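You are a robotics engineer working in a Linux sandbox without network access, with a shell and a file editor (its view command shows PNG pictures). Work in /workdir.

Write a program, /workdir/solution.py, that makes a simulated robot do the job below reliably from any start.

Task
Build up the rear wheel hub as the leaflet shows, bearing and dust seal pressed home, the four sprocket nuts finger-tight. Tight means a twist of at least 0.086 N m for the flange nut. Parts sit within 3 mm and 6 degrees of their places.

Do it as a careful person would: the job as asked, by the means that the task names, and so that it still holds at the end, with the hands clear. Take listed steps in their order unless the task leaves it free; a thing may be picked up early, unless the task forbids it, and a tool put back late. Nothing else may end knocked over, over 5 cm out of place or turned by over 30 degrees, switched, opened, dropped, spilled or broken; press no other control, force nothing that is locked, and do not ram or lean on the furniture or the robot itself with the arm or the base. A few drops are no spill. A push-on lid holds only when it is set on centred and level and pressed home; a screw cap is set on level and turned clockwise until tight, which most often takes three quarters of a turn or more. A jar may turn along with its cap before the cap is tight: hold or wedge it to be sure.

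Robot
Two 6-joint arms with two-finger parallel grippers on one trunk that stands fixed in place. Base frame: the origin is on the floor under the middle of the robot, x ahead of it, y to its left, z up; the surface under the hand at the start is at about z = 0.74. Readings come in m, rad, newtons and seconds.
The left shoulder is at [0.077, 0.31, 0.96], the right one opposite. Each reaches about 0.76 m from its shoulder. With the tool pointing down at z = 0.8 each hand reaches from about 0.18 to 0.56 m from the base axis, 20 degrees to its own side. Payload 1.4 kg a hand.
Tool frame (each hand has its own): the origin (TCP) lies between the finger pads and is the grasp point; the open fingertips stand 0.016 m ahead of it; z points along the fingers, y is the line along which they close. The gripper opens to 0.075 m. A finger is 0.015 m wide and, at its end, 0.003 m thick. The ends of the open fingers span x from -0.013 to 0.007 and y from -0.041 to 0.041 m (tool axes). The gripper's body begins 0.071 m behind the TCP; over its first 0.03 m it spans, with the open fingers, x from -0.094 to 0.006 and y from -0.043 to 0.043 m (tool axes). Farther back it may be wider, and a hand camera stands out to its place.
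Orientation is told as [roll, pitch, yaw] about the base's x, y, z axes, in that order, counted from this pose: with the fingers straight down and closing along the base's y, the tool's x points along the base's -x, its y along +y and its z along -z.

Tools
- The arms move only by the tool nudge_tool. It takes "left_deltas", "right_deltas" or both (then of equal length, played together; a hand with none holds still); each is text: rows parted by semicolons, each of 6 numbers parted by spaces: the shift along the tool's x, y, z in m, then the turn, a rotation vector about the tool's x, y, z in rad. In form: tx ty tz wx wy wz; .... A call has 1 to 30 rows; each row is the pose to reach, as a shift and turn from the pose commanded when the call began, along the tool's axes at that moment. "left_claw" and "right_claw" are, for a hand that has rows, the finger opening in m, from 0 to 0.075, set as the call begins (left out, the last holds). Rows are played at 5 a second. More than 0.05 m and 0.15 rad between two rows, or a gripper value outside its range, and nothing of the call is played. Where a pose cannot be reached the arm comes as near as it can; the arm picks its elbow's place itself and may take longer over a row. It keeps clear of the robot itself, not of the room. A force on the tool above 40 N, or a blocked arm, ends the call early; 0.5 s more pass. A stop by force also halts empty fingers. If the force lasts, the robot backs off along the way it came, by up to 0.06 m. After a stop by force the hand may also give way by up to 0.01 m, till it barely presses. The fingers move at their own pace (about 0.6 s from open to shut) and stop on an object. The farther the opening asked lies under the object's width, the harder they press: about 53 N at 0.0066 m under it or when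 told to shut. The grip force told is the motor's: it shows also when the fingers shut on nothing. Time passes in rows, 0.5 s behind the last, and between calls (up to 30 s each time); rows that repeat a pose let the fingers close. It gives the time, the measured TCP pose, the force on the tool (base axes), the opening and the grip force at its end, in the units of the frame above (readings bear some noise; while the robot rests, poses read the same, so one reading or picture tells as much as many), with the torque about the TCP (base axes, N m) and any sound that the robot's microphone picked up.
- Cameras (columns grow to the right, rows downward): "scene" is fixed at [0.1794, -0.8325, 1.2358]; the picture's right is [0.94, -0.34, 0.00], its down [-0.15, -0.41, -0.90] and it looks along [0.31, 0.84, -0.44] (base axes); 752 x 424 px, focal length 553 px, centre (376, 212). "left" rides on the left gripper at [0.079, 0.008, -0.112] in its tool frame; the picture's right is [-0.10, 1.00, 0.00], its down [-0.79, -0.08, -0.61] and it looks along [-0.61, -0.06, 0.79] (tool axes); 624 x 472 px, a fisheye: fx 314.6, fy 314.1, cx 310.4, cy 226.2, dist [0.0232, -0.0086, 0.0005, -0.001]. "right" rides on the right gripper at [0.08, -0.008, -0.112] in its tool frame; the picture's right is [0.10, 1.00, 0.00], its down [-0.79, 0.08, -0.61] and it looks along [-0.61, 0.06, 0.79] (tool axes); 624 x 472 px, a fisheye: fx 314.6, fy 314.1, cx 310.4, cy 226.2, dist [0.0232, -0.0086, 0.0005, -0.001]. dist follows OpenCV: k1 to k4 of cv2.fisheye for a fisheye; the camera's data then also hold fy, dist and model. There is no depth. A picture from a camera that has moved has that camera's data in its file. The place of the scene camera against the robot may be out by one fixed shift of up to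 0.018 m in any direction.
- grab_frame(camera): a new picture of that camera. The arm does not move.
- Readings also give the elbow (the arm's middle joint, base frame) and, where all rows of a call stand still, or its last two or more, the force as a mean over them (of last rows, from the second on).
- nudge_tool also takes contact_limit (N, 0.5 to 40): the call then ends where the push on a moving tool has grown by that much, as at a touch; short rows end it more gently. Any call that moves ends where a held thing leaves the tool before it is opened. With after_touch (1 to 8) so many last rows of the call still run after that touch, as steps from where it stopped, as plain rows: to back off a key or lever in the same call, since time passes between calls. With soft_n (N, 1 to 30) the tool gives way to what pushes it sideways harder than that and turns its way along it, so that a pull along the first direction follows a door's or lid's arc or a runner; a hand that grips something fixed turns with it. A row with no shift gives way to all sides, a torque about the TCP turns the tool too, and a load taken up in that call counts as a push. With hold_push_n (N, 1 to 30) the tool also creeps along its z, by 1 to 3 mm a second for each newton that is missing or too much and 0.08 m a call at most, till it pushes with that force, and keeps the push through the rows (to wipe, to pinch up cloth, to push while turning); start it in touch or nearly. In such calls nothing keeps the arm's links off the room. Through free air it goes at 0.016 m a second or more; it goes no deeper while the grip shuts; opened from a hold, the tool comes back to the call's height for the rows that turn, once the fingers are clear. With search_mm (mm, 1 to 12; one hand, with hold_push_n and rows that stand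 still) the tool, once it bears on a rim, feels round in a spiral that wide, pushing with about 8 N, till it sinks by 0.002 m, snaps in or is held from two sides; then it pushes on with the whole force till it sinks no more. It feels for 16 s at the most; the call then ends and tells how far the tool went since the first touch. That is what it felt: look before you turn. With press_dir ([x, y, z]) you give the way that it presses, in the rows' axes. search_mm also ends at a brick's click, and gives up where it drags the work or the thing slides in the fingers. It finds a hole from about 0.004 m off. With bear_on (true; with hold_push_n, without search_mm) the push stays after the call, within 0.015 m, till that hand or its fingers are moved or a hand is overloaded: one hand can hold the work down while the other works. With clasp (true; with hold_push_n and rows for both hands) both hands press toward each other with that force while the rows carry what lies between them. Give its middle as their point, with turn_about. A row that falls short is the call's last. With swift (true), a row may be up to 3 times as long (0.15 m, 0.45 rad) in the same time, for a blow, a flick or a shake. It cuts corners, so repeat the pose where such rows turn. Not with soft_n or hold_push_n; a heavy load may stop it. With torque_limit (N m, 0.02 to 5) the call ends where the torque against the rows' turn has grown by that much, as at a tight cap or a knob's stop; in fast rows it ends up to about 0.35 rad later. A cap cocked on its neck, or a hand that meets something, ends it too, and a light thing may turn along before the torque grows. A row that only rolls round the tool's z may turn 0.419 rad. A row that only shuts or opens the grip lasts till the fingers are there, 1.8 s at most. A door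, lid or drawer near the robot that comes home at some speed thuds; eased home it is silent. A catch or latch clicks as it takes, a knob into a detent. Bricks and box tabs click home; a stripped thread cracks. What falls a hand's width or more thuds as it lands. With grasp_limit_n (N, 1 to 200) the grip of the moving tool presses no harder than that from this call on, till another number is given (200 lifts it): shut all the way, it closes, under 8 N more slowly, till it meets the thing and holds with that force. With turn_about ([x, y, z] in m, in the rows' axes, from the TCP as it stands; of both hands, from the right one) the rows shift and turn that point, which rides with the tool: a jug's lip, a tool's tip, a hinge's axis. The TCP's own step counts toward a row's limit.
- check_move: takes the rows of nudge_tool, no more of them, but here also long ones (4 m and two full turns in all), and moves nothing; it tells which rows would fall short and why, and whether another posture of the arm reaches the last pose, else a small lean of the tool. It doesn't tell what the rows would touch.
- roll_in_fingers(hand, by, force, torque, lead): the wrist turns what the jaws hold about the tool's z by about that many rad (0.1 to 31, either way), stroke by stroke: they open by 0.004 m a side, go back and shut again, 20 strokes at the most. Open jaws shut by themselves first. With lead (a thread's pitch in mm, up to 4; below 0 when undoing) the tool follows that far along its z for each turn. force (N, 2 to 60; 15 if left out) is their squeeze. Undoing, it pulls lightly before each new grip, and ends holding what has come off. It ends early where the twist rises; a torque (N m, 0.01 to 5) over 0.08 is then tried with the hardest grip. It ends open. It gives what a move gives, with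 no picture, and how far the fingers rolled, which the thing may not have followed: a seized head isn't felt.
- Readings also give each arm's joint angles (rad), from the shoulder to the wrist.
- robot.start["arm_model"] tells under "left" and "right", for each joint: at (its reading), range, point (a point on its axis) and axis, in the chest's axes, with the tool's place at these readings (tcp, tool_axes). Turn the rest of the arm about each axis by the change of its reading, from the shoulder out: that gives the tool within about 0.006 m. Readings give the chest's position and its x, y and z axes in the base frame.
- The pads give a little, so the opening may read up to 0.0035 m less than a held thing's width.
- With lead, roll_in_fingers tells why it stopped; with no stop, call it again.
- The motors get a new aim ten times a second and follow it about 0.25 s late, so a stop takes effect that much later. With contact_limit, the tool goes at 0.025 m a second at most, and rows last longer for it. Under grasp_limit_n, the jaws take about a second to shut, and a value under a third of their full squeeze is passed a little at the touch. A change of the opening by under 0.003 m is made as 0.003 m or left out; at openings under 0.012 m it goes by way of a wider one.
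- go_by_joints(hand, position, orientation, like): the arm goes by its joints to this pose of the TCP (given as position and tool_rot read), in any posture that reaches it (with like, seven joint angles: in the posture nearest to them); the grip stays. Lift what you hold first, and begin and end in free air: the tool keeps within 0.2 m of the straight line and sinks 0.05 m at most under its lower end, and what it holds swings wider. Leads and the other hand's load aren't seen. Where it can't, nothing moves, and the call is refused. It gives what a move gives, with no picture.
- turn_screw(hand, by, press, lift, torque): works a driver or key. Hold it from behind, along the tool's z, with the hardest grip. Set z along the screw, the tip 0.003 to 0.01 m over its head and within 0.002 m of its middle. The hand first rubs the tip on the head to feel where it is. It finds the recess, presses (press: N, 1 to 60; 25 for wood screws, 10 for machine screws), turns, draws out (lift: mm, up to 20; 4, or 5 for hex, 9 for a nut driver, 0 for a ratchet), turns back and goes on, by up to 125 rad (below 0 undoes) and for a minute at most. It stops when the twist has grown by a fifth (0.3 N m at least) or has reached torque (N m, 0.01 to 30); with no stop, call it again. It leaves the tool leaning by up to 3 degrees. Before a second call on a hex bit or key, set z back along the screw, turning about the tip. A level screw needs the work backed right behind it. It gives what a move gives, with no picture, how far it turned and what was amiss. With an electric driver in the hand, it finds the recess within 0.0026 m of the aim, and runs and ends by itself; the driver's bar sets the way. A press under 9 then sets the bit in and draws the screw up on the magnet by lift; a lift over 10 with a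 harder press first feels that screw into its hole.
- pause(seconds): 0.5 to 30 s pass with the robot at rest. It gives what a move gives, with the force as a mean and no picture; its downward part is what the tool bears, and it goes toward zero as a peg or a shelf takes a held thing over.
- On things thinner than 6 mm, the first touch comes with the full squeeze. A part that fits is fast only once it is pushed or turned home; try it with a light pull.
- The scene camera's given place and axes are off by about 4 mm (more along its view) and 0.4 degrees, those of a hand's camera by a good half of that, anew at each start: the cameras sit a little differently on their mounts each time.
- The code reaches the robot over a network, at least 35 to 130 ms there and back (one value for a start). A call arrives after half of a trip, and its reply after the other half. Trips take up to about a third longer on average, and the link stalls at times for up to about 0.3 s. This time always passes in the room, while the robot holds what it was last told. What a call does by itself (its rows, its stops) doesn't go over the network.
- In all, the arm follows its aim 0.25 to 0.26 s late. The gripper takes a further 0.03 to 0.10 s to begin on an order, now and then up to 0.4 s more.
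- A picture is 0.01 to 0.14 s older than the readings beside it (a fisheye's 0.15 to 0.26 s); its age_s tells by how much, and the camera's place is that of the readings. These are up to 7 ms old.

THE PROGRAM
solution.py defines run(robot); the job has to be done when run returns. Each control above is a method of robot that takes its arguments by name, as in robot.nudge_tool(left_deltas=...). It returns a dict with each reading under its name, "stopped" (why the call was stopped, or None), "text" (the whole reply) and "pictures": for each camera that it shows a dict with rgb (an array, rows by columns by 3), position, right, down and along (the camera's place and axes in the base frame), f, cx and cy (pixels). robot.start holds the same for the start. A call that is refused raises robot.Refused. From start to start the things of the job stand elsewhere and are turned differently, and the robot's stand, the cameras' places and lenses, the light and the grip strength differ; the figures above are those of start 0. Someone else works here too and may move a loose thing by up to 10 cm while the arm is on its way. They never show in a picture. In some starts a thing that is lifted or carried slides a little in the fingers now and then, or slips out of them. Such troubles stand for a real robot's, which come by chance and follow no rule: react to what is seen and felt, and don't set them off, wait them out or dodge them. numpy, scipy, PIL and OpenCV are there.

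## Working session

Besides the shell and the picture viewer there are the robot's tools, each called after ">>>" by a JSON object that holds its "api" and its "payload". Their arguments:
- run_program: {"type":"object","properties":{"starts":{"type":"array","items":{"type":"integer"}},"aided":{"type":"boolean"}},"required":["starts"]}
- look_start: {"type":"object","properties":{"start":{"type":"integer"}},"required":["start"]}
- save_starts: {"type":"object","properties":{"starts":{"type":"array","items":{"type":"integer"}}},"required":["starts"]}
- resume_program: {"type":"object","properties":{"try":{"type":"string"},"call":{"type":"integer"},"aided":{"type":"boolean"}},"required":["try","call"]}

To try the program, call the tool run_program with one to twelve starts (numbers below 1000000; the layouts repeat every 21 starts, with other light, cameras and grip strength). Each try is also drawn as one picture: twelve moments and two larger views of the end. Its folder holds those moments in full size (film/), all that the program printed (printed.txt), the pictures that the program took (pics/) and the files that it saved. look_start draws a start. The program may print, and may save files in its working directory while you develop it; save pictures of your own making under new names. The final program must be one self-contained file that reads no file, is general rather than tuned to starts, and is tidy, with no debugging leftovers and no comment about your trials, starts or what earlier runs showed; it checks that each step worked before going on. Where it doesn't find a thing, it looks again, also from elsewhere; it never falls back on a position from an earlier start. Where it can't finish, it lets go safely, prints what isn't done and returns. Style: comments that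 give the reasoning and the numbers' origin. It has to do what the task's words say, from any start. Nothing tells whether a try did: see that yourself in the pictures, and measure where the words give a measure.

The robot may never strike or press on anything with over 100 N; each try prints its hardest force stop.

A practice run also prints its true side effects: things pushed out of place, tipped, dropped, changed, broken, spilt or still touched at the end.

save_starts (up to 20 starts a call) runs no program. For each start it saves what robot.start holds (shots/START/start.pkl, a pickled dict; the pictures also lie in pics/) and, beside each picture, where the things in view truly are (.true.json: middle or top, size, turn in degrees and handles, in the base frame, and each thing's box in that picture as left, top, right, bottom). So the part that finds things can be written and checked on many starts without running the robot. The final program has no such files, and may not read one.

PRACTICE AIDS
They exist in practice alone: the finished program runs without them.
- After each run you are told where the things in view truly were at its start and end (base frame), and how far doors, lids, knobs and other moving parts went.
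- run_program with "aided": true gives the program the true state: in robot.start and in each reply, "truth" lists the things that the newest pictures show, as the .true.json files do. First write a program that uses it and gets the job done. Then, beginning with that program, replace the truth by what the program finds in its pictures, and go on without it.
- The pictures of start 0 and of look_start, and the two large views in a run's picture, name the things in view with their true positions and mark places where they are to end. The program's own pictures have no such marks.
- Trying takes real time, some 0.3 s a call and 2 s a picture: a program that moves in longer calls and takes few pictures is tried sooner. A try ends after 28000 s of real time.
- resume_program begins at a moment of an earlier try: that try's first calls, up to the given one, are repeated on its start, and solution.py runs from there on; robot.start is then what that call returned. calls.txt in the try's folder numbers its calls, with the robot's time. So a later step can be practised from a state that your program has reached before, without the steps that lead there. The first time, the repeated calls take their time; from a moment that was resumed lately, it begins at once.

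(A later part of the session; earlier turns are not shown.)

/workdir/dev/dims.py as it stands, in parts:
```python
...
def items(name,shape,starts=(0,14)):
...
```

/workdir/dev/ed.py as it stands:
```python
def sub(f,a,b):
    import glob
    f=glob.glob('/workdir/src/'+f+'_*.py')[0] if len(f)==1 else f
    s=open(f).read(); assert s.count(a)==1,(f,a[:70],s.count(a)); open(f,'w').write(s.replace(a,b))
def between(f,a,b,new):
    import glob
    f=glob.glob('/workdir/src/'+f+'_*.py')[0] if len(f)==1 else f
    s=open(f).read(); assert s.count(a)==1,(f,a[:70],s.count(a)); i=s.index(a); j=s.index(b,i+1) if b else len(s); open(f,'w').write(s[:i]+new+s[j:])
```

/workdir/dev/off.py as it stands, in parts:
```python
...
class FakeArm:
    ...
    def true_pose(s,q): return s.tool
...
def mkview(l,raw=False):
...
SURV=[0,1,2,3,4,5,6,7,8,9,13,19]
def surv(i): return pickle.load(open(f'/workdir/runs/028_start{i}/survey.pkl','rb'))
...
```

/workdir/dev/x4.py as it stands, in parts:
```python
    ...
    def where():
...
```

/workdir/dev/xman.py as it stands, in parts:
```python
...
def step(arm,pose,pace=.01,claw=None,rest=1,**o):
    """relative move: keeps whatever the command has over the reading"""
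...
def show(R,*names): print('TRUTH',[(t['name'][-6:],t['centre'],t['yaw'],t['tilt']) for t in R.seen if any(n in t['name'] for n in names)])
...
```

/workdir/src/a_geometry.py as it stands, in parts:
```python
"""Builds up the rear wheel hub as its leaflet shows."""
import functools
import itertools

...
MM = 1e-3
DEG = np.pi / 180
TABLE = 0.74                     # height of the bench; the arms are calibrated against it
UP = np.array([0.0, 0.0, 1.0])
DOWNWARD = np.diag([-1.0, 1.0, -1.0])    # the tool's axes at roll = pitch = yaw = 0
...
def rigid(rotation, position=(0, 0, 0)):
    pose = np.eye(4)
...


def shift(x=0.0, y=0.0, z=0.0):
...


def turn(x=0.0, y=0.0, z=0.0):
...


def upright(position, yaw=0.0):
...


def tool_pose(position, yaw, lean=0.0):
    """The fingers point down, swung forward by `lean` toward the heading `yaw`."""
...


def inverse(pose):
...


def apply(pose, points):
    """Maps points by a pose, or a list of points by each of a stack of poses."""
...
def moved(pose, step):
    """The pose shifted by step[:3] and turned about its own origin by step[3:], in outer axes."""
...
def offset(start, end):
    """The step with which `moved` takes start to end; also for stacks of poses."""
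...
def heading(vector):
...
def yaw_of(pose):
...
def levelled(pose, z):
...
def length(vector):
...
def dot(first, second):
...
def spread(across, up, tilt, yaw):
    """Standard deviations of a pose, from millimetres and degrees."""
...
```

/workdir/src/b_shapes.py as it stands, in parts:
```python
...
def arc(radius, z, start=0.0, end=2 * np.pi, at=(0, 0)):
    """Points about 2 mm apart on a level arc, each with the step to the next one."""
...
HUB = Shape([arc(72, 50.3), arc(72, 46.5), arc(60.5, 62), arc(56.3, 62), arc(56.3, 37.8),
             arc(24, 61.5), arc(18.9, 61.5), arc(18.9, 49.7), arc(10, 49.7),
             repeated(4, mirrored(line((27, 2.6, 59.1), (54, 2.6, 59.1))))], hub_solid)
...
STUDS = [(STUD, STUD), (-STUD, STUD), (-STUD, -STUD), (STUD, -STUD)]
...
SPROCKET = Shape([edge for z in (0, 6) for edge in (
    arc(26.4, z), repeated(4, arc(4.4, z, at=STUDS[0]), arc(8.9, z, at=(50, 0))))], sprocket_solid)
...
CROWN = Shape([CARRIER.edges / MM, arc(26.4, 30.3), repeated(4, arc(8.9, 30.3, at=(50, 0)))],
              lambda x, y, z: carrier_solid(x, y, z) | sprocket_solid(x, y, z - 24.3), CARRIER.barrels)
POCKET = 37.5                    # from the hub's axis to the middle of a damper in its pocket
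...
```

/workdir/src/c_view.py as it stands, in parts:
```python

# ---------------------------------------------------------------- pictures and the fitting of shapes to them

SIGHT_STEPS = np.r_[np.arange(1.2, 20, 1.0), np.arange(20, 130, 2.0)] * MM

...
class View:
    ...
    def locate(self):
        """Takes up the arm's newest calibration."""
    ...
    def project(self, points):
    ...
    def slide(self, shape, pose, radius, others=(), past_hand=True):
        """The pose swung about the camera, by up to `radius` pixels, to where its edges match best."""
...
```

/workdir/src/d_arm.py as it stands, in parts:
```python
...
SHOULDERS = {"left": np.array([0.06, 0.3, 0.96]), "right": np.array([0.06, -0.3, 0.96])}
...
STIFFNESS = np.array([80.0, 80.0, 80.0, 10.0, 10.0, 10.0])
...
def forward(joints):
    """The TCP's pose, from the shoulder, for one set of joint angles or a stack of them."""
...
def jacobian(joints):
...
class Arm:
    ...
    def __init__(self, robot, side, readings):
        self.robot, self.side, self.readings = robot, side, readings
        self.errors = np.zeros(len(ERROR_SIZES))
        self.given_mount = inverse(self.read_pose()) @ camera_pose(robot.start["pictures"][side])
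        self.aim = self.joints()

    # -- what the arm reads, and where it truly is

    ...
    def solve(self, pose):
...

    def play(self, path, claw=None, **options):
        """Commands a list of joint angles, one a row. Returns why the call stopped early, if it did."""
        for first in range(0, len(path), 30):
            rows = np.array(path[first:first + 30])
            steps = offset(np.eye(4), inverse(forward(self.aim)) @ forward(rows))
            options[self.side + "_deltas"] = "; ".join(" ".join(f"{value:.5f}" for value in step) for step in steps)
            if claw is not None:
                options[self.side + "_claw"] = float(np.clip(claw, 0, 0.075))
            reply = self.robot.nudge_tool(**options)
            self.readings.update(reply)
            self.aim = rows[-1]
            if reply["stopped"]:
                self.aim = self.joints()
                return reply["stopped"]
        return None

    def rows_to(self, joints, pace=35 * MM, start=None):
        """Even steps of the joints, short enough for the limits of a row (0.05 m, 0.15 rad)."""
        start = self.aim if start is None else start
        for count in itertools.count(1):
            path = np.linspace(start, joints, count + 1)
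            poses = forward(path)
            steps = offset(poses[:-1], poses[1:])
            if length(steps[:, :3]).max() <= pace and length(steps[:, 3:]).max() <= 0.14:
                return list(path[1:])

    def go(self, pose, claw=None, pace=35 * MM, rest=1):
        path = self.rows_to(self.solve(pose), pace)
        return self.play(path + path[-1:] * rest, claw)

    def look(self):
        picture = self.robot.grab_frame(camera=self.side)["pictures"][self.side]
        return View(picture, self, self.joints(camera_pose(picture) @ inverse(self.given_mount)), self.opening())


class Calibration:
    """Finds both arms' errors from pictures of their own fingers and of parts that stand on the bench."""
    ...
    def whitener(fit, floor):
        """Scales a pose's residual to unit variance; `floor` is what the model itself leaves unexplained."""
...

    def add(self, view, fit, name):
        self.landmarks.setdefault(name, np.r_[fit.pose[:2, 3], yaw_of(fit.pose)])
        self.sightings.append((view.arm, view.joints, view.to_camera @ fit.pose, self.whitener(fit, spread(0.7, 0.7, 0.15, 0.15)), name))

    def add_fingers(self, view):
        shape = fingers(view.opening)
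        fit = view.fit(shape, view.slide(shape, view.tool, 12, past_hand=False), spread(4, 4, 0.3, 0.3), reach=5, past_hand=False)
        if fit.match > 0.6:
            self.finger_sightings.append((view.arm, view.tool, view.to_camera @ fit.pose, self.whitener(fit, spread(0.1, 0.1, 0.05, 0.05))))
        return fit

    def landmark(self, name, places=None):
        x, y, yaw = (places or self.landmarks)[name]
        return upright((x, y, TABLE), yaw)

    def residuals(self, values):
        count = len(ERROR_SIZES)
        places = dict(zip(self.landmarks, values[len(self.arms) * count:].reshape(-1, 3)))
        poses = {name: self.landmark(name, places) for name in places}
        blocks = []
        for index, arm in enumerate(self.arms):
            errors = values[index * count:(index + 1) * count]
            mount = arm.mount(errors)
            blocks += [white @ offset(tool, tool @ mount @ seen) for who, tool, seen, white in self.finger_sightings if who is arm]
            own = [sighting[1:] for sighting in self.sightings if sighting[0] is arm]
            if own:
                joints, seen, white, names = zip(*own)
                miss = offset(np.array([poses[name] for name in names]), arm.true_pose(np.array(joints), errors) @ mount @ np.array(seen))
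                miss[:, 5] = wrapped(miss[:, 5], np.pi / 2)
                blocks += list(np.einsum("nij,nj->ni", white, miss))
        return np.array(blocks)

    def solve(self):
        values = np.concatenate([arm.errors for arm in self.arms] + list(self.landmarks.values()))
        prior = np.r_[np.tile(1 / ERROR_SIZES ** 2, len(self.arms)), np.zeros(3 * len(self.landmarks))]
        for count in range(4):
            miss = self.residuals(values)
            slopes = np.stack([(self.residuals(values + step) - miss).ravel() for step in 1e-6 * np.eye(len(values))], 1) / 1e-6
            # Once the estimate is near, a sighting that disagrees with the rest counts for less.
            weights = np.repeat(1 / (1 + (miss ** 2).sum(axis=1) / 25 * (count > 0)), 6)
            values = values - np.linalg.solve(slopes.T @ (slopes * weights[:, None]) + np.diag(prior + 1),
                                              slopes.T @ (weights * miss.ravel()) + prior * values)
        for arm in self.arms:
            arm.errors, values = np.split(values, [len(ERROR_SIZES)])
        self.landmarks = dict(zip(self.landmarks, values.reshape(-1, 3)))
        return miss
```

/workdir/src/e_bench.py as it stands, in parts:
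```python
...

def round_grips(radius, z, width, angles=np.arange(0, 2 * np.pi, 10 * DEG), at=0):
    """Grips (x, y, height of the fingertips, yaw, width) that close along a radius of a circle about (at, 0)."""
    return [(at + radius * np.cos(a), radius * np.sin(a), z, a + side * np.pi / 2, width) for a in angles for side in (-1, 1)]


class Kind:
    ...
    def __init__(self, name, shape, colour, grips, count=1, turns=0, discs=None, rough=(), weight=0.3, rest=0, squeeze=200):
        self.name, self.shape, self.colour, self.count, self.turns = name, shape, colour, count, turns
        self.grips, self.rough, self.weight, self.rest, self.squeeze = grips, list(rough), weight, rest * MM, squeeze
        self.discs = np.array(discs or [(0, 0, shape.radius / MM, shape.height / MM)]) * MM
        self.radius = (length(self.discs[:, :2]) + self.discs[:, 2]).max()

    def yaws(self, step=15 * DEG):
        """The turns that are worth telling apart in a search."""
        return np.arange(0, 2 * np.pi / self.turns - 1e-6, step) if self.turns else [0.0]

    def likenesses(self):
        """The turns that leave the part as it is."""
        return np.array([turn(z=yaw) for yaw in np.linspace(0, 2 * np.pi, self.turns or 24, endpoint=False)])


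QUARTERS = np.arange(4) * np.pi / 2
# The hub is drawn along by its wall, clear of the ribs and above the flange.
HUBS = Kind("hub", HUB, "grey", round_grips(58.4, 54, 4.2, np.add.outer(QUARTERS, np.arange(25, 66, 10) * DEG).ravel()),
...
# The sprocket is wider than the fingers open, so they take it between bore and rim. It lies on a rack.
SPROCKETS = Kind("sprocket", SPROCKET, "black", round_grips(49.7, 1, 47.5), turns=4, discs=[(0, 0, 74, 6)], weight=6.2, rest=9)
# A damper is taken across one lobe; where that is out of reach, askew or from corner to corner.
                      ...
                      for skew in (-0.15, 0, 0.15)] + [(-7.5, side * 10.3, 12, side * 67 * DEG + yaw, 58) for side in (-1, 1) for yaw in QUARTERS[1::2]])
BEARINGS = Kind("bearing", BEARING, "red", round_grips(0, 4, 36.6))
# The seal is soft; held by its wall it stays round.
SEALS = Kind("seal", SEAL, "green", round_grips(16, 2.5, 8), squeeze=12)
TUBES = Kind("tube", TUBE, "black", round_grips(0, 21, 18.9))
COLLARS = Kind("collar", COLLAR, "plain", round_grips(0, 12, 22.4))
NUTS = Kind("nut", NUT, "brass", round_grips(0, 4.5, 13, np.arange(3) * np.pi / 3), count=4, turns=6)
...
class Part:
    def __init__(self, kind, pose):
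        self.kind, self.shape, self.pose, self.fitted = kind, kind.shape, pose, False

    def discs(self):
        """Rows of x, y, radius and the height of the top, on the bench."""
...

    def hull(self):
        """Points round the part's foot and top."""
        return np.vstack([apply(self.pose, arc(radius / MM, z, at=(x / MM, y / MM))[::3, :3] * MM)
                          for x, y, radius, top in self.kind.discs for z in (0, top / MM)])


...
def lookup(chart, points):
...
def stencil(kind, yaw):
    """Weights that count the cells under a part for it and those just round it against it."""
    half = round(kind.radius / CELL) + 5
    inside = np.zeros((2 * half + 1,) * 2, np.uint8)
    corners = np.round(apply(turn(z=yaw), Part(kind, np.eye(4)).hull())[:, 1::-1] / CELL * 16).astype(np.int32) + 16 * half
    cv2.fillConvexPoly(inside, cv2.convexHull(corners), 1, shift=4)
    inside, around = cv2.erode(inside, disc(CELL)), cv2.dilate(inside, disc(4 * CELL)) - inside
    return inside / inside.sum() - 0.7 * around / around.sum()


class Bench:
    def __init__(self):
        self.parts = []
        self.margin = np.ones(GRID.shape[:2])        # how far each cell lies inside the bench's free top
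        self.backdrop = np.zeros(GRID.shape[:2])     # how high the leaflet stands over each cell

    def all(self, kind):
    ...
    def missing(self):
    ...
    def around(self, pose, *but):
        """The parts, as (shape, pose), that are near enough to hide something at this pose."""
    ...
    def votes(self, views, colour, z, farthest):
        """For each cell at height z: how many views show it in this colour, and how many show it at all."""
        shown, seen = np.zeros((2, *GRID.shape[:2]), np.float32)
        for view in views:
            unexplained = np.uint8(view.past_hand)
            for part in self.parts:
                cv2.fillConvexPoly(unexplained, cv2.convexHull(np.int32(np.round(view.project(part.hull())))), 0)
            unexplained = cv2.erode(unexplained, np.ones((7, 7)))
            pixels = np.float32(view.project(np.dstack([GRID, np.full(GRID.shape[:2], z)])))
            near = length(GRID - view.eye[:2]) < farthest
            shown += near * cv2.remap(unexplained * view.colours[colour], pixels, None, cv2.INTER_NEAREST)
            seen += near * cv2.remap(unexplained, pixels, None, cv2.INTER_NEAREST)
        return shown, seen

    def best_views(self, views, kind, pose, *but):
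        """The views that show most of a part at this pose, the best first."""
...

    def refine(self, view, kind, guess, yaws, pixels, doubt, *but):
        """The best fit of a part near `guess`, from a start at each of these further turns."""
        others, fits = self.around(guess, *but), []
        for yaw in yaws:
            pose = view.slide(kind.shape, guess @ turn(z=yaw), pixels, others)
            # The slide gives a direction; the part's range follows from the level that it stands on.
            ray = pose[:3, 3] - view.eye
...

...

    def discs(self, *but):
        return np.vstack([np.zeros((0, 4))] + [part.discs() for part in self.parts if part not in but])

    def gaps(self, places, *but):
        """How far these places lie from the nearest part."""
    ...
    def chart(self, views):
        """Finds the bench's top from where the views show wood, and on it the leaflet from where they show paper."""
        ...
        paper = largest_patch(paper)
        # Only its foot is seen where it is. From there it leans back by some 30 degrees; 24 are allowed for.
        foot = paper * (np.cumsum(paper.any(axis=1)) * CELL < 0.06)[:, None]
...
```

View /workdir/v/m.png

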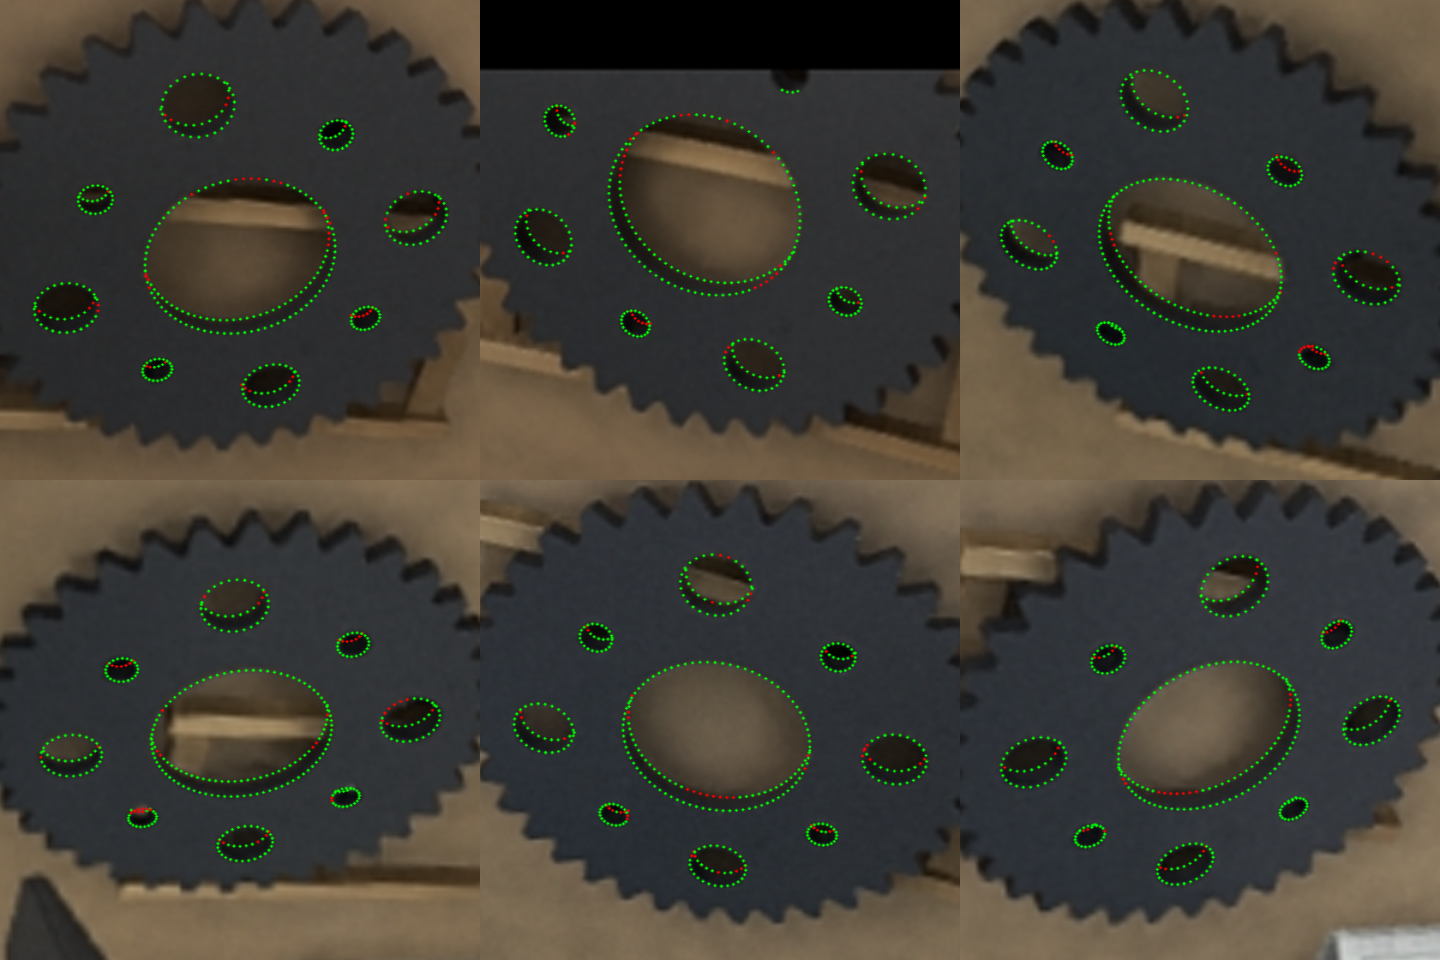

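```bash
cd /workdir; cat runs/*/printed.txt | grep -oE "(heard[^|]*|stopped[^|]*|STOP.*|[a-z ]*short[^|]*|[a-z ]*reach[^|]*|[a-z ]*commanded[^|]*|[a-z ]*joints allow[^|]*)" | sed -E 's/[0-9.-]+/N/g' | sort | uniq -c | sort -rn | head -20 | cut -c1-260; tail -5 runs/027_start19/calls.txt | cut -c1-200; grep -h anchor runs/*/printed.txt | head -3
```

```text
     11 right joints allow a turn about the tool's z of: [N, N]
      5 right hand out of reach, approached as far as the arm can: row N (row N: joint N at its end (N is at the shoulder); short by N m and N rad)
      4 left joints allow a turn about the tool's z of: [N, N]
      3 left hand out of reach, approached as far as the arm can: row N (row N: the arm would meet the other arm; short by N m and N rad)']
      2 stopped: the grip shut on nothing
      2 stopped in row N (left hand): the arm was blocked (hand on something outside); the commanded pose is now the measured one
      2 left hand out of reach, approached as far as the arm can: row N (row N: the arm can't take that pose from this posture; short by N m and N rad)
      2 heard: snap
      2 STOP N stopped in row N (left hand): the arm was blocked (hand on something outside); the commanded pose is now the measured one
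      1 stopped': None, 'time': N, 'left_position': [N, N, N], 'left_tool_rot': [N, N, N], 'left_force': [N, N, N], 'left_wrist_torque': [N, N, N], 'left_grip_width': N, 'left_grip_force': N, 'left_joint angles': [N, N, N, N, N, N, N], 'left_elbow': [N, N, N],
      1 stopped', 'text', 'time', 'left_position', 'left_tool_rot', 'left_force', 'left_wrist_torque', 'left_grip_width', 'left_grip_force', 'left_joint angles', 'left_elbow', 'right_position', 'right_tool_rot', 'right_force', 'right_wrist_torque', 'right_grip
      1 stopped', 'text', 'taken', 'truth', 'pictures'])
      1 stopped in row N (right hand): the torque grew by the amount asked; the commanded pose is now the measured one
      1 stopped in row N (right hand): the force on the tool passed its limit at N N (the readings are from after the stop); the commanded pose is now the measured one
      1 right hand out of reach, approached as far as the arm can: row N (row N: the arm can't take that pose from this posture; short by N m and N rad)"]
      1 right hand out of reach, approached as far as the arm can: row N (row N: joint N at its end (N is at the shoulder); short by N m and N rad)']
      1 reach=N); car=fNpose; print('car',fNmatch,car[:N,N]); oth=[(SPROCKET,car@shift(z=N))]
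      1 STOP N stopped in row N (right hand): the torque grew by the amount asked; the commanded pose is now the measured one
622 867.9 s nudge_tool
623 869.4 s nudge_tool
624 871.8 s nudge_tool
625 871.9 s grab_frame
626 874.1 s nudge_tool
anchor [-4.  3. -5.  6.  1.  0.] 
anchor [-0.  0.  1. -3.  1. -0.] 
anchor [ 3.  1.  0. -3.  2. -1.] 
```

```bash
cd /workdir/dev; python - <<'E'
from ed import *
# ---- bench
between('e','    def yaws(self','    def likenesses','''    def yaws(self):
        """The turns to start a fit from: so close that the part's rim moves by 7 mm from one to the next."""
        return np.arange(0, 2 * np.pi / self.turns - 0.01, min(7 * MM / self.radius, 20 * DEG)) if self.turns else [0.0]

''')
sub('e','''        return np.array([turn(z=yaw) for yaw in np.linspace(0, 2 * np.pi, self.turns or 24, endpoint=False)])
''','''        return ALL_TURNS[::len(ALL_TURNS) // self.turns if self.turns else 1]

    def doubt(self):
        """How far a part that stands on the bench may be from where it was last seen; the rack may tilt its sprocket."""
        return spread(5, 3, 3, 6) if self.rest else spread(5, 1.5, 0.4, 8)

    @functools.cache
    def grasps(self, rough):
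        """The tool's poses in the part's frame, with the width and the lean of each."""
        poses, widths, leans = [], [], []
        for (x, y, z, yaw, width), lean in itertools.product(self.grips + self.rough * rough, np.arange(0, 0.92, 0.07)):
            # The more the fingers lean, the more it is their front corner, 6 mm off the axis, that grips and that is lowest.
            corner = 5.4 * np.sin(lean)
            tips = tool_pose(np.array([x, y, z + (6 - corner) * np.sin(lean)]) * MM, yaw, lean)
            poses.append(tips @ shift(x=-corner * MM, z=-TIPS))
            widths.append(width * MM)
            leans.append(lean)
        return np.array(poses), np.array(widths), np.array(leans)
''')
sub('e','def round_grips(','''ALL_TURNS = np.array([turn(z=yaw) for yaw in np.arange(24) * 15 * DEG])
TIPS = 16 * MM                   # from the TCP to the fingertips


def round_grips(''')
sub('e','round_grips(0, 4, 36.6)','round_grips(0, 5.5, 36.6, HALF_ROUND)')
sub('e','round_grips(0, 21, 18.9)','round_grips(0, 21, 18.9, HALF_ROUND)')
sub('e','round_grips(0, 12, 22.4)','round_grips(0, 12, 22.4, HALF_ROUND)')
sub('e','angles=np.arange(0, 2 * np.pi, 10 * DEG), at=0','angles, at=0')
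sub('e','round_grips(49.7, 1, 47.5)','round_grips(49.7, 1, 47, ROUND)')
sub('e','round_grips(16, 2.5, 8)','round_grips(16, 2.5, 8, ROUND)')
sub('e','QUARTERS = np.arange(4) * np.pi / 2\n','ROUND, HALF_ROUND, QUARTERS = np.arange(36) * 10 * DEG, np.arange(18) * 10 * DEG, np.arange(4) * 90 * DEG\n')
sub('e','''        self.margin = np.ones(GRID.shape[:2])        # how far each cell lies inside the bench's free top
        self.backdrop = np.zeros(GRID.shape[:2])     # how high the leaflet stands over each cell
''','''        self.hints = []                              # places where something was seen that may be a missing part
        self.margin = np.ones(GRID.shape[:2])        # how far each cell lies inside the bench's free top
        # The leaflet's ends in y and its foot as a polynomial in y. Until it is seen, it is taken to be near and wide.
        self.leaflet = -1.0, 1.0, [0.0, 0.62]
''')
between('e','    def refine(self','    def discs(self, *but)','''    def refine(self, view, shape, guess, doubt, pixels, *but, yaws=(0,), reach=5):
        """The best fit of a shape within so many pixels of `guess`, from a start at each of these further turns."""
        others, fits = self.around(guess, *but), []
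        for yaw in yaws:
            start = guess @ turn(z=yaw)
            # The slide gives a direction; the range follows from the level that the part stands on.
            ray = view.slide(shape, start, pixels, others)[:3, 3] - view.eye
            start = rigid(start[:3, :3], view.eye + ray * (guess[2, 3] - view.eye[2]) / ray[2])
            fits.append(view.fit(shape, start, doubt, others, reach))
        return max(fits, key=lambda fit: fit.match)

    def patches(self, views, kind):
        """Where a patch of this kind's colour and size stands out, as (score, pose), the likeliest first."""
        level = TABLE + kind.rest
        shown, seen = self.votes(views, kind.colour, level + kind.shape.height / 2, 0.45)
        # Floor and leaflet are grey and black too: along their borders nothing stands out.
        share = np.where(self.margin > 0, shown / (seen + 0.3), kind.colour in ("plain", "grey", "black"))
        yaws = kind.yaws()[::2] if kind.turns == 1 else [0.0]
        scores = np.array([cv2.filter2D(share, -1, stencil(kind, yaw)) for yaw in yaws])
        scores *= (self.margin > 0) & (self.gaps(GRID) > 0.5 * kind.discs[0, 2])
        while scores.max() > 0.28:
            index, *cell = np.unravel_index(scores.argmax(), scores.shape)
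            yield scores.max(), upright((*GRID[tuple(cell)], level), yaws[index])
            scores *= length(GRID - GRID[tuple(cell)]) > max(kind.radius, 0.02)

    def search(self, views):
        """Adds the missing parts that these views show."""
        self.hints = []
        for kind in self.missing():
            yaws = np.add.outer([0, np.pi], [-0.2, 0, 0.2]).ravel() if kind.turns == 1 else kind.yaws()
            for score, guess in itertools.islice(self.patches(views, kind), 6 if kind.radius > 0.03 else 20):
                fits = [self.refine(view, kind.shape, guess, kind.doubt(), 12, yaws=yaws) for view in self.best_views(views, kind, guess)[:2]]
                best = max(fits, key=lambda fit: fit.match, default=None)
                if best and best.match > SURE and self.gaps(best.pose[:2, 3]) > 0.5 * kind.discs[0, 2]:
                    self.parts.append(Part(kind, best.pose))
                elif lookup(self.margin, guess[:2, 3]) > 0.015:
                    self.hints.append((score, kind, guess[:2, 3]))
                if kind not in self.missing():
                    break

    def resight(self, view, part, pixels):
        """Takes a loose part's place from this view. Returns how well it matched there."""
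        guess = part.pose if part.kind.rest else levelled(part.pose, part.level)
        fit = self.refine(view, part.shape, guess, part.kind.doubt(), pixels, part)
        if fit.match > DOUBTFUL:
            part.pose = fit.pose if part.kind.rest else levelled(fit.pose, fit.pose[2, 3])
        return fit.match

    def lose(self, part):
        self.parts.remove(part)
        self.hints.append((2.0, part.kind, part.pose[:2, 3]))

    def review(self, view, *but):
        """Checks the loose parts near the hand, and strikes out those that are no longer where they were."""
        for part in [part for part in self.parts if not part.fitted and part not in but]:
            if length(part.pose[:2, 3] - view.tool[:2, 3]) < 0.1 + part.kind.radius and self.best_views([view], part.kind, part.pose, part):
                if self.resight(view, part, 12) < DOUBTFUL - 0.07:
                    self.lose(part)

''')
sub('e','''        self.kind, self.shape, self.pose, self.fitted = kind, kind.shape, pose, False
''','''        self.kind, self.shape, self.pose, self.level, self.fitted = kind, kind.shape, pose, TABLE, False
''')
between('e','        # Only its foot is seen where it is.',None,'''        if paper.any():
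            # Of the leaning leaflet only the foot is seen where it is.
            columns = np.flatnonzero(paper.any(axis=0))
            x, y = GRID[paper.argmax(axis=0)[columns], columns].T
            foot = np.polyfit(y[len(y) // 5:-len(y) // 5], x[len(y) // 5:-len(y) // 5], 1)
            ends = y[x < np.polyval(foot, y) + 0.03]
            self.leaflet = ends.min(), ends.max(), foot
        self.margin = np.minimum(cv2.distanceTransform(top, cv2.DIST_L2, 5) * CELL,
                                 self.off_leaflet(np.dstack([GRID, np.full(top.shape, TABLE)])))

    def off_leaflet(self, points):
        """How far points are from the leaflet. It leans back by some 30 degrees; 24 are allowed for."""
        right, left, foot = self.leaflet
        x, y, z = np.moveaxis(points, -1, 0)
        return np.maximum(np.maximum(right - y, y - left), 0.91 * (np.polyval(foot, y) + 0.45 * (z - TABLE) - x)) - 4 * MM

    def clearance(self, points, *but):
        """For each set of points: how near it comes to the leaflet or a part."""
        least = self.off_leaflet(points).min(axis=-1)
        for x, y, radius, top in self.discs(*but):
            least = np.minimum(least, np.maximum(length(points[..., :2] - (x, y)) - radius, points[..., 2] - top).min(axis=-1))
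        return least

    def skyline(self):
        """The height of the highest part; that of the hub, if it is yet to be found."""
        return max(TABLE + HUB.height, self.discs()[:, 3].max(initial=0))
''')
# ---- arm
between('d','    def play(self, path','    def rows_to','''    def play(self, path, claw=None, **options):
        """Commands a list of joint angles, one a row. Returns why the call stopped early, if it did."""
        for first in range(0, len(path), 30):
            rows = np.array(path[first:first + 30])
            steps = offset(np.eye(4), inverse(forward(self.aim)) @ forward(rows))
            options[self.side + "_deltas"] = "; ".join(" ".join(f"{value:.5f}" for value in step) for step in steps)
            if claw is not None:
                options[self.side + "_claw"] = float(np.clip(claw, 0, 0.075))
            reply = self.robot.nudge_tool(**options)
            self.readings.update(reply)
            self.snapped |= "snap" in reply["text"]
            self.adrift |= bool(reply["stopped"]) or "out of reach" in reply["text"]
            self.aim = self.joints() if "the measured one" in reply["text"] else rows[-1]
            if reply["stopped"]:
                return reply["stopped"]
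        return None

    def anchor(self):
        """Rows count from the commanded pose, which is unsure after a stop. In free air, this sets it anew."""
        pose, joints = shift(*SHOULDERS[self.side]) @ forward(self.aim), self.readings[self.side + "_joint angles"]
        angles = Rotation.from_matrix(pose[:3, :3] @ DOWNWARD).as_euler("xyz")
        self.readings.update(self.robot.go_by_joints(hand=self.side, position=pose[:3, 3].tolist(), orientation=angles.tolist(), like=list(joints)))
        self.adrift = False

''')
between('d','    def go(self, pose','    def look(self)','')
sub('d','''        self.aim = self.joints()

    # -- what''','''        self.aim, self.adrift, self.snapped = self.joints(), True, False

    # -- what''')
sub('d','''    def add(self, view, fit, name):
        self.landmarks.setdefault(name, np.r_[fit.pose[:2, 3], yaw_of(fit.pose)])
        self.sightings.append((view.arm, view.joints, view.to_camera @ fit.pose, self.whitener(fit, spread(0.7, 0.7, 0.15, 0.15)), name))
''','''    def add(self, view, fit, part):
        self.landmarks.setdefault(part, np.r_[fit.pose[:2, 3], yaw_of(fit.pose)])
        self.sightings.append((view.arm, view.joints, view.to_camera @ fit.pose, self.whitener(fit, spread(0.7, 0.7, 0.15, 0.15)), part))
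''')
sub('d','''    def landmark(self, name, places=None):
        x, y, yaw = (places or self.landmarks)[name]
        return upright((x, y, TABLE), yaw)

''','')
sub('d','''        places = dict(zip(self.landmarks, values[len(self.arms) * count:].reshape(-1, 3)))
        poses = {name: self.landmark(name, places) for name in places}
''','''        poses = {part: upright((x, y, TABLE), yaw) for part, (x, y, yaw) in zip(self.landmarks, values[len(self.arms) * count:].reshape(-1, 3))}
''')
sub('d','joints, seen, white, names = zip(*own)','joints, seen, white, parts = zip(*own)')
sub('d','[poses[name] for name in names]','[poses[part] for part in parts]')
sub('d','''        self.landmarks = dict(zip(self.landmarks, values.reshape(-1, 3)))
        return miss
''','''        for part, (x, y, yaw) in zip(list(self.landmarks), values.reshape(-1, 3)):
            self.landmarks[part], part.pose = np.array([x, y, yaw]), upright((x, y, TABLE), yaw)
        return (miss ** 2).sum(axis=1)
''')
sub('d','''        return fit

    def residuals''','''
    def residuals''')
sub('a','import functools\n','import collections\nimport functools\n')
E
cat > ../src/f_hand.py <<'E'


# ---------------------------------------------------------------- a hand at work

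GAP = 14 * MM                    # how much wider than a part the fingers stand when they go down over it
SHUT = 13 * MM                   # an opening at which the fingers hide little and don't yet count as a grip
# Points on the fingers (which move out by half the opening), and on rail, wrist and camera, in the tool's frame.
FINGER_POINTS = np.array([(x, side * thick, 16 - rise) for side in (-1, 1) for rise, thick in ((0, 3), (6, 4), (13, 5.5), (25, 7.5), (45, 15.5))
                          for x in np.linspace(6, -6.5 - 0.88 * rise, 3 + (rise > 20))]) * MM
BODY_POINTS = np.array([*itertools.product((6, -25, -60, -94), (-48, -16, 16, 48), (-36,)), *itertools.product((-94,), (-45, 45), (-100,)),
                        (-80, 0, -170), (-80, 0, -240), *itertools.product((75, 97), (-16, 16), (-110, -132))]) * MM


class Setback(Exception):
    """A step didn't go as planned. It can be tried again."""


class Hand(Arm):
    def __init__(self, robot, side, readings, bench):
        super().__init__(robot, side, readings)
        self.bench = bench
        self.part, self.grip, self.width = None, None, 0.0     # what it holds, its pose in the tool's frame, the opening
        self.trim = np.zeros(6)                                # what the joints' friction leaves an arrival short by

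    # -- what can be reached, and how easily

    def outline(self, opening):
        """Points on the hand, and on what it holds, in the tool's frame; also for a list of openings."""
        points = np.vstack([FINGER_POINTS, BODY_POINTS] + ([apply(inverse(self.part.pose) , self.part.hull()) @ self.grip[:3, :3].T + self.grip[:3, 3]] if self.part else []))
        outward = np.zeros_like(points)
        outward[:len(FINGER_POINTS), 1] = np.sign(FINGER_POINTS[:, 1]) / 2
        return points + np.multiply.outer(opening, outward)

    def clearance(self, poses, opening, *but):
        camera = apply(poses, BODY_POINTS)[..., 2].min(axis=-1) - TABLE
        return np.minimum(self.bench.clearance(apply(poses, self.outline(opening)), *but), camera)

    def effort(self, poses, opening, lift, *but):
        """A cost for each of the tool's poses, in radians of lean; infinite if it, or `lift` above it, can't be had."""
        slack = np.minimum(self.slack(poses), self.slack(shift(z=lift) @ poses))
        room = np.zeros(slack.shape)
        room[slack > 0] = self.clearance(poses[slack > 0], np.broadcast_to(opening, slack.shape)[slack > 0], *but)
        cost = abs(self.solve(poses)[..., 4:]) @ (0.15, 0.05) + 1.5 * np.maximum(0.15 - slack, 0) + 40 * np.maximum(12 * MM - room, 0)
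        return np.where(room > 2 * MM, cost, np.inf)

    def within_reach(self, pose):
        """The pose, drawn back toward the shoulder as far as need be."""
        out = (pose[:3, 3] - SHOULDERS[self.side]) * [1, 1, 0]
        poses = np.array([shift(*-out / length(out) * back) @ pose for back in np.arange(0, 0.1, 2 * MM)])
        return poses[np.minimum(self.slack(poses), 0).argmax()]

    def vantages(self, point, distances, swings, rolls=(0,)):
        """The free poses from which the camera sees a point above the fingers, the least contorted first."""
        ahead, poses, costs = heading(point - SHOULDERS[self.side]), [], []
        for distance, swing, roll, lean in itertools.product(distances, swings, rolls, np.arange(-0.1, 0.9, 0.1)):
            axes = tool_pose((0, 0, 0), ahead + swing, lean) @ turn(z=roll)
            poses.append(shift(*point - apply(axes, self.given_mount[:3, 3] + distance * np.array([-0.35, 0, 0.94]))) @ axes)
            costs.append(abs(lean) + 0.4 * abs(swing))
        poses = np.array(poses)[np.argsort(costs)]
        high = poses[:, 2, 3] > self.bench.skyline() + 0.05
        return poses[high & (self.slack(poses) > 0.05) & (self.clearance(poses, 0.075) > 0.03)]

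    # -- moving

    def give(self, joints, force, point=(0, 0, 0)):
        """How far past their place the soft joints have to be aimed to exert this force at a point of the tool."""
        lever = forward(joints)[:3, :3] @ point
        return jacobian(joints).T @ np.r_[force, np.cross(lever, force)] / STIFFNESS

    def aim_for(self, pose):
        joints = self.solve(pose)
        return joints + self.trim + (self.give(joints, self.part.kind.weight * UP, self.grip[:3, 3]) if self.part else 0)

    def move(self, path, claw=None, **options):
        stop = self.play(path, claw, **options)
        if self.part and abs(self.opening() - self.width) > 5 * MM:
            raise Setback(f"the {self.part.kind.name} slipped out of the fingers")
        if stop:
            raise Setback(stop)

    def through(self, aims, pace):
        path = []
        for aim in aims:
            path += self.rows_to(aim, pace, path[-1] if path else None)
        return path

    def climb(self, pose, height):
        """Poses that lead straight up from this one until hand and load are above `height`."""
        rise = height - apply(pose, self.outline(self.opening()))[:, 2].min()
        return [pose] + [self.within_reach(shift(z=z) @ pose) for z in np.linspace(0, rise, int(np.ceil(max(rise, 0) / 0.02)) + 1)[1:]]

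    def rise(self, height=None):
        poses = self.climb(self.pose(), height or self.bench.skyline() + 0.02)[1:]
        if poses:
            self.move(self.through(map(self.aim_for, poses), 0.02))
        if self.adrift:
            self.anchor()

    def travel(self, pose, claw=None, rest=1):
        """Goes up, across and down to a pose, high enough to clear everything on the way."""
        opening = max(self.opening(), claw or 0)
        for height in self.bench.skyline() + np.array([0.02, 0.04, 0.07, 0.11]):
            down = self.climb(pose, height)[::-1]
            across = self.rows_to(self.solve(down[0]), 0.015, self.solve(self.climb(self.pose(), height)[-1]))
            if self.clearance(self.true_pose(np.array(across)), opening).min() > 0.012:
                break
        else:
            raise Setback("no clear way for the hand")
        self.rise(height)
        path = self.through(map(self.aim_for, down[:1] + down), 0.025 if self.part else 0.035)
        self.move(path + path[-1:] * rest, claw)

    def arrive(self, pose):
        """Comes to a pose with every joint turning its usual way, so that friction stops it equally short each time."""
        joints, aim = self.solve(pose), self.aim_for(pose)
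        axes, drop = turn(z=joints[0])[:3, :3], 12 * MM
        run = joints - self.solve(moved(pose, np.r_[axes @ (-drop * abs(pose[:2, 2] @ axes[:2, 0]), 0, drop), axes @ (2 * DEG, 0, 0)]))
        run[5] = run[5] if abs(run[5]) > 0.015 else 0.02
        self.move(self.rows_to(aim - run, 0.02) + [aim - run * left for left in (1, 0.65, 0.35, 0.15, 0, 0)])
        self.trim = np.clip(self.trim + 0.8 * (joints - self.joints()), -0.04, 0.04)

    def creep(self, *poses, pace=3 * MM):
        """Moves slowly through these poses, and keeps whatever push the arm has."""
        lead = self.aim - self.joints()
        path = self.through([self.solve(pose) + lead for pose in poses], pace)
        self.move(path + path[-1:])

    def bear(self, newtons):
        """Pushes down with this force, beside the weight of what is held."""
        joints = self.joints()
        path = self.rows_to(joints + self.give(joints, -newtons * UP), 0.015)
        return self.play(path + path[-1:] * 2)

    def look_at(self, point, distances=(0.26, 0.3, 0.35, 0.42)):
        for distance in distances:
            poses = self.vantages(np.array(point), [distance], (0, -0.4, 0.4, -0.8, 0.8))
            if len(poses):
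                self.travel(poses[0], None if self.part else SHUT, rest=4)
                return self.look()
        raise Setback("no pose to look from")

    def park(self):
        pose = tool_pose((0.25, 0.42 * np.sign(SHOULDERS[self.side][1]), 0.97), 0)
        if length(self.pose()[:3, 3] - pose[:3, 3]) > 0.05:
            self.travel(pose)

    # -- taking and letting go

    def sight(self, part, pixels):
        view = self.look()
        if self.bench.resight(view, part, pixels) < DOUBTFUL:
            self.bench.lose(part)
            raise Setback(f"the {part.kind.name} isn't where it was")
        return view

    def take(self, part, grasp, width):
        """Grips a part, with the tool at `grasp` in its frame. Each look, from nearer, corrects the next move."""
        def above(lift):
            return shift(z=lift) @ part.pose @ grasp

        name, claw = part.kind.name, min(width + GAP, 0.075)
        depth = part.shape.height - apply(grasp, (0, 0, TIPS))[2]
        hover = self.within_reach(above(max(depth + 0.03, 0.05)))
        self.travel(hover, claw, rest=0)
        self.arrive(hover)
        self.bench.review(self.sight(part, 20), part)
        if part.level == TABLE and np.isinf(self.effort(above(0)[None], claw, 0.02, part)[0]):
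            raise Setback(f"the {name} has to be taken another way")
        self.arrive(self.within_reach(above(depth + 9 * MM)))
        self.sight(part, 8)
        for tolerance in np.array([1.2, 1.5, 2, 3]) * MM:
            self.arrive(above(0))
            miss = offset(self.sight(part, 4).tool, above(0))
            if length(miss[:2]) < 1.3 * tolerance and abs(miss[2]) < tolerance:
                break
        else:
            raise Setback(f"the fingers don't get round the {name}")
        stop = self.play([self.aim] * 7, 0, grasp_limit_n=part.kind.squeeze)
        # The pads give by up to 3.5 mm, and rubber by more.
        if stop or not -6.5 * MM < self.opening() - width < 3 * MM:
            raise Setback(f"the grip on the {name} is {self.opening() / MM:.1f} mm wide")
        view = self.look()
        fit = view.fit(part.shape, part.pose, spread(2, 0.7, 0.5 + 20 * part.kind.radius, 5), self.bench.around(part.pose, part), reach=5)
        self.bench.parts.remove(part)
        self.part, self.grip, self.width = part, inverse(view.tool) @ fit.pose, self.opening()

    def let_go(self, pose):
        """Opens the fingers a little; the part is then taken to be at `pose`."""
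        part, self.part = self.part, None
        part.pose = pose
        self.bench.parts.append(part)
        self.move([self.aim] * 4, max(self.width + 0.01, 0.015), grasp_limit_n=200)
        return part

    def carry_over(self, goal):
        """Carries the held part to above a goal, and looks."""
        pose = self.climb(goal @ inverse(self.grip), self.bench.skyline() + 0.012)[-1]
        self.travel(pose, rest=0)
        self.arrive(pose)
        return self.look()

    def see_held(self, view, *near):
        """Takes the part's pose in the fingers from a view: it may have slid."""
        kind, guess = self.part.kind, view.tool @ self.grip
        fit = view.fit(kind.shape, guess, spread(1.5, 1.2, 0.7 + 30 * kind.radius, 3), near, reach=5)
        if fit.match < SURE:
            wider = view.fit(kind.shape, view.slide(kind.shape, guess, 14, near), spread(4, 4, 6, 6), near, reach=7)
            fit = wider if wider.match > fit.match + 0.08 else fit
        self.grip = inverse(view.tool) @ fit.pose
        return fit

    def set_down(self, goal):
        """Stands the held part on the bench."""
        self.see_held(self.carry_over(goal))
        self.arrive(shift(z=6 * MM) @ goal @ inverse(self.grip))
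        self.creep(shift(z=-2 * MM) @ goal @ inverse(self.grip))
        self.bear(0.5)
        self.let_go(levelled(self.pose() @ self.grip, TABLE)).level = TABLE
        self.rise()
E
cat > ../src/g_job.py <<'E'


# ---------------------------------------------------------------- the job

Plan = collections.namedtuple("Plan", "cost hand part grasp width goal")
# Heights of a part's foot over that of its base (the hub, later the carrier), in mm: at home, where it is lined up,
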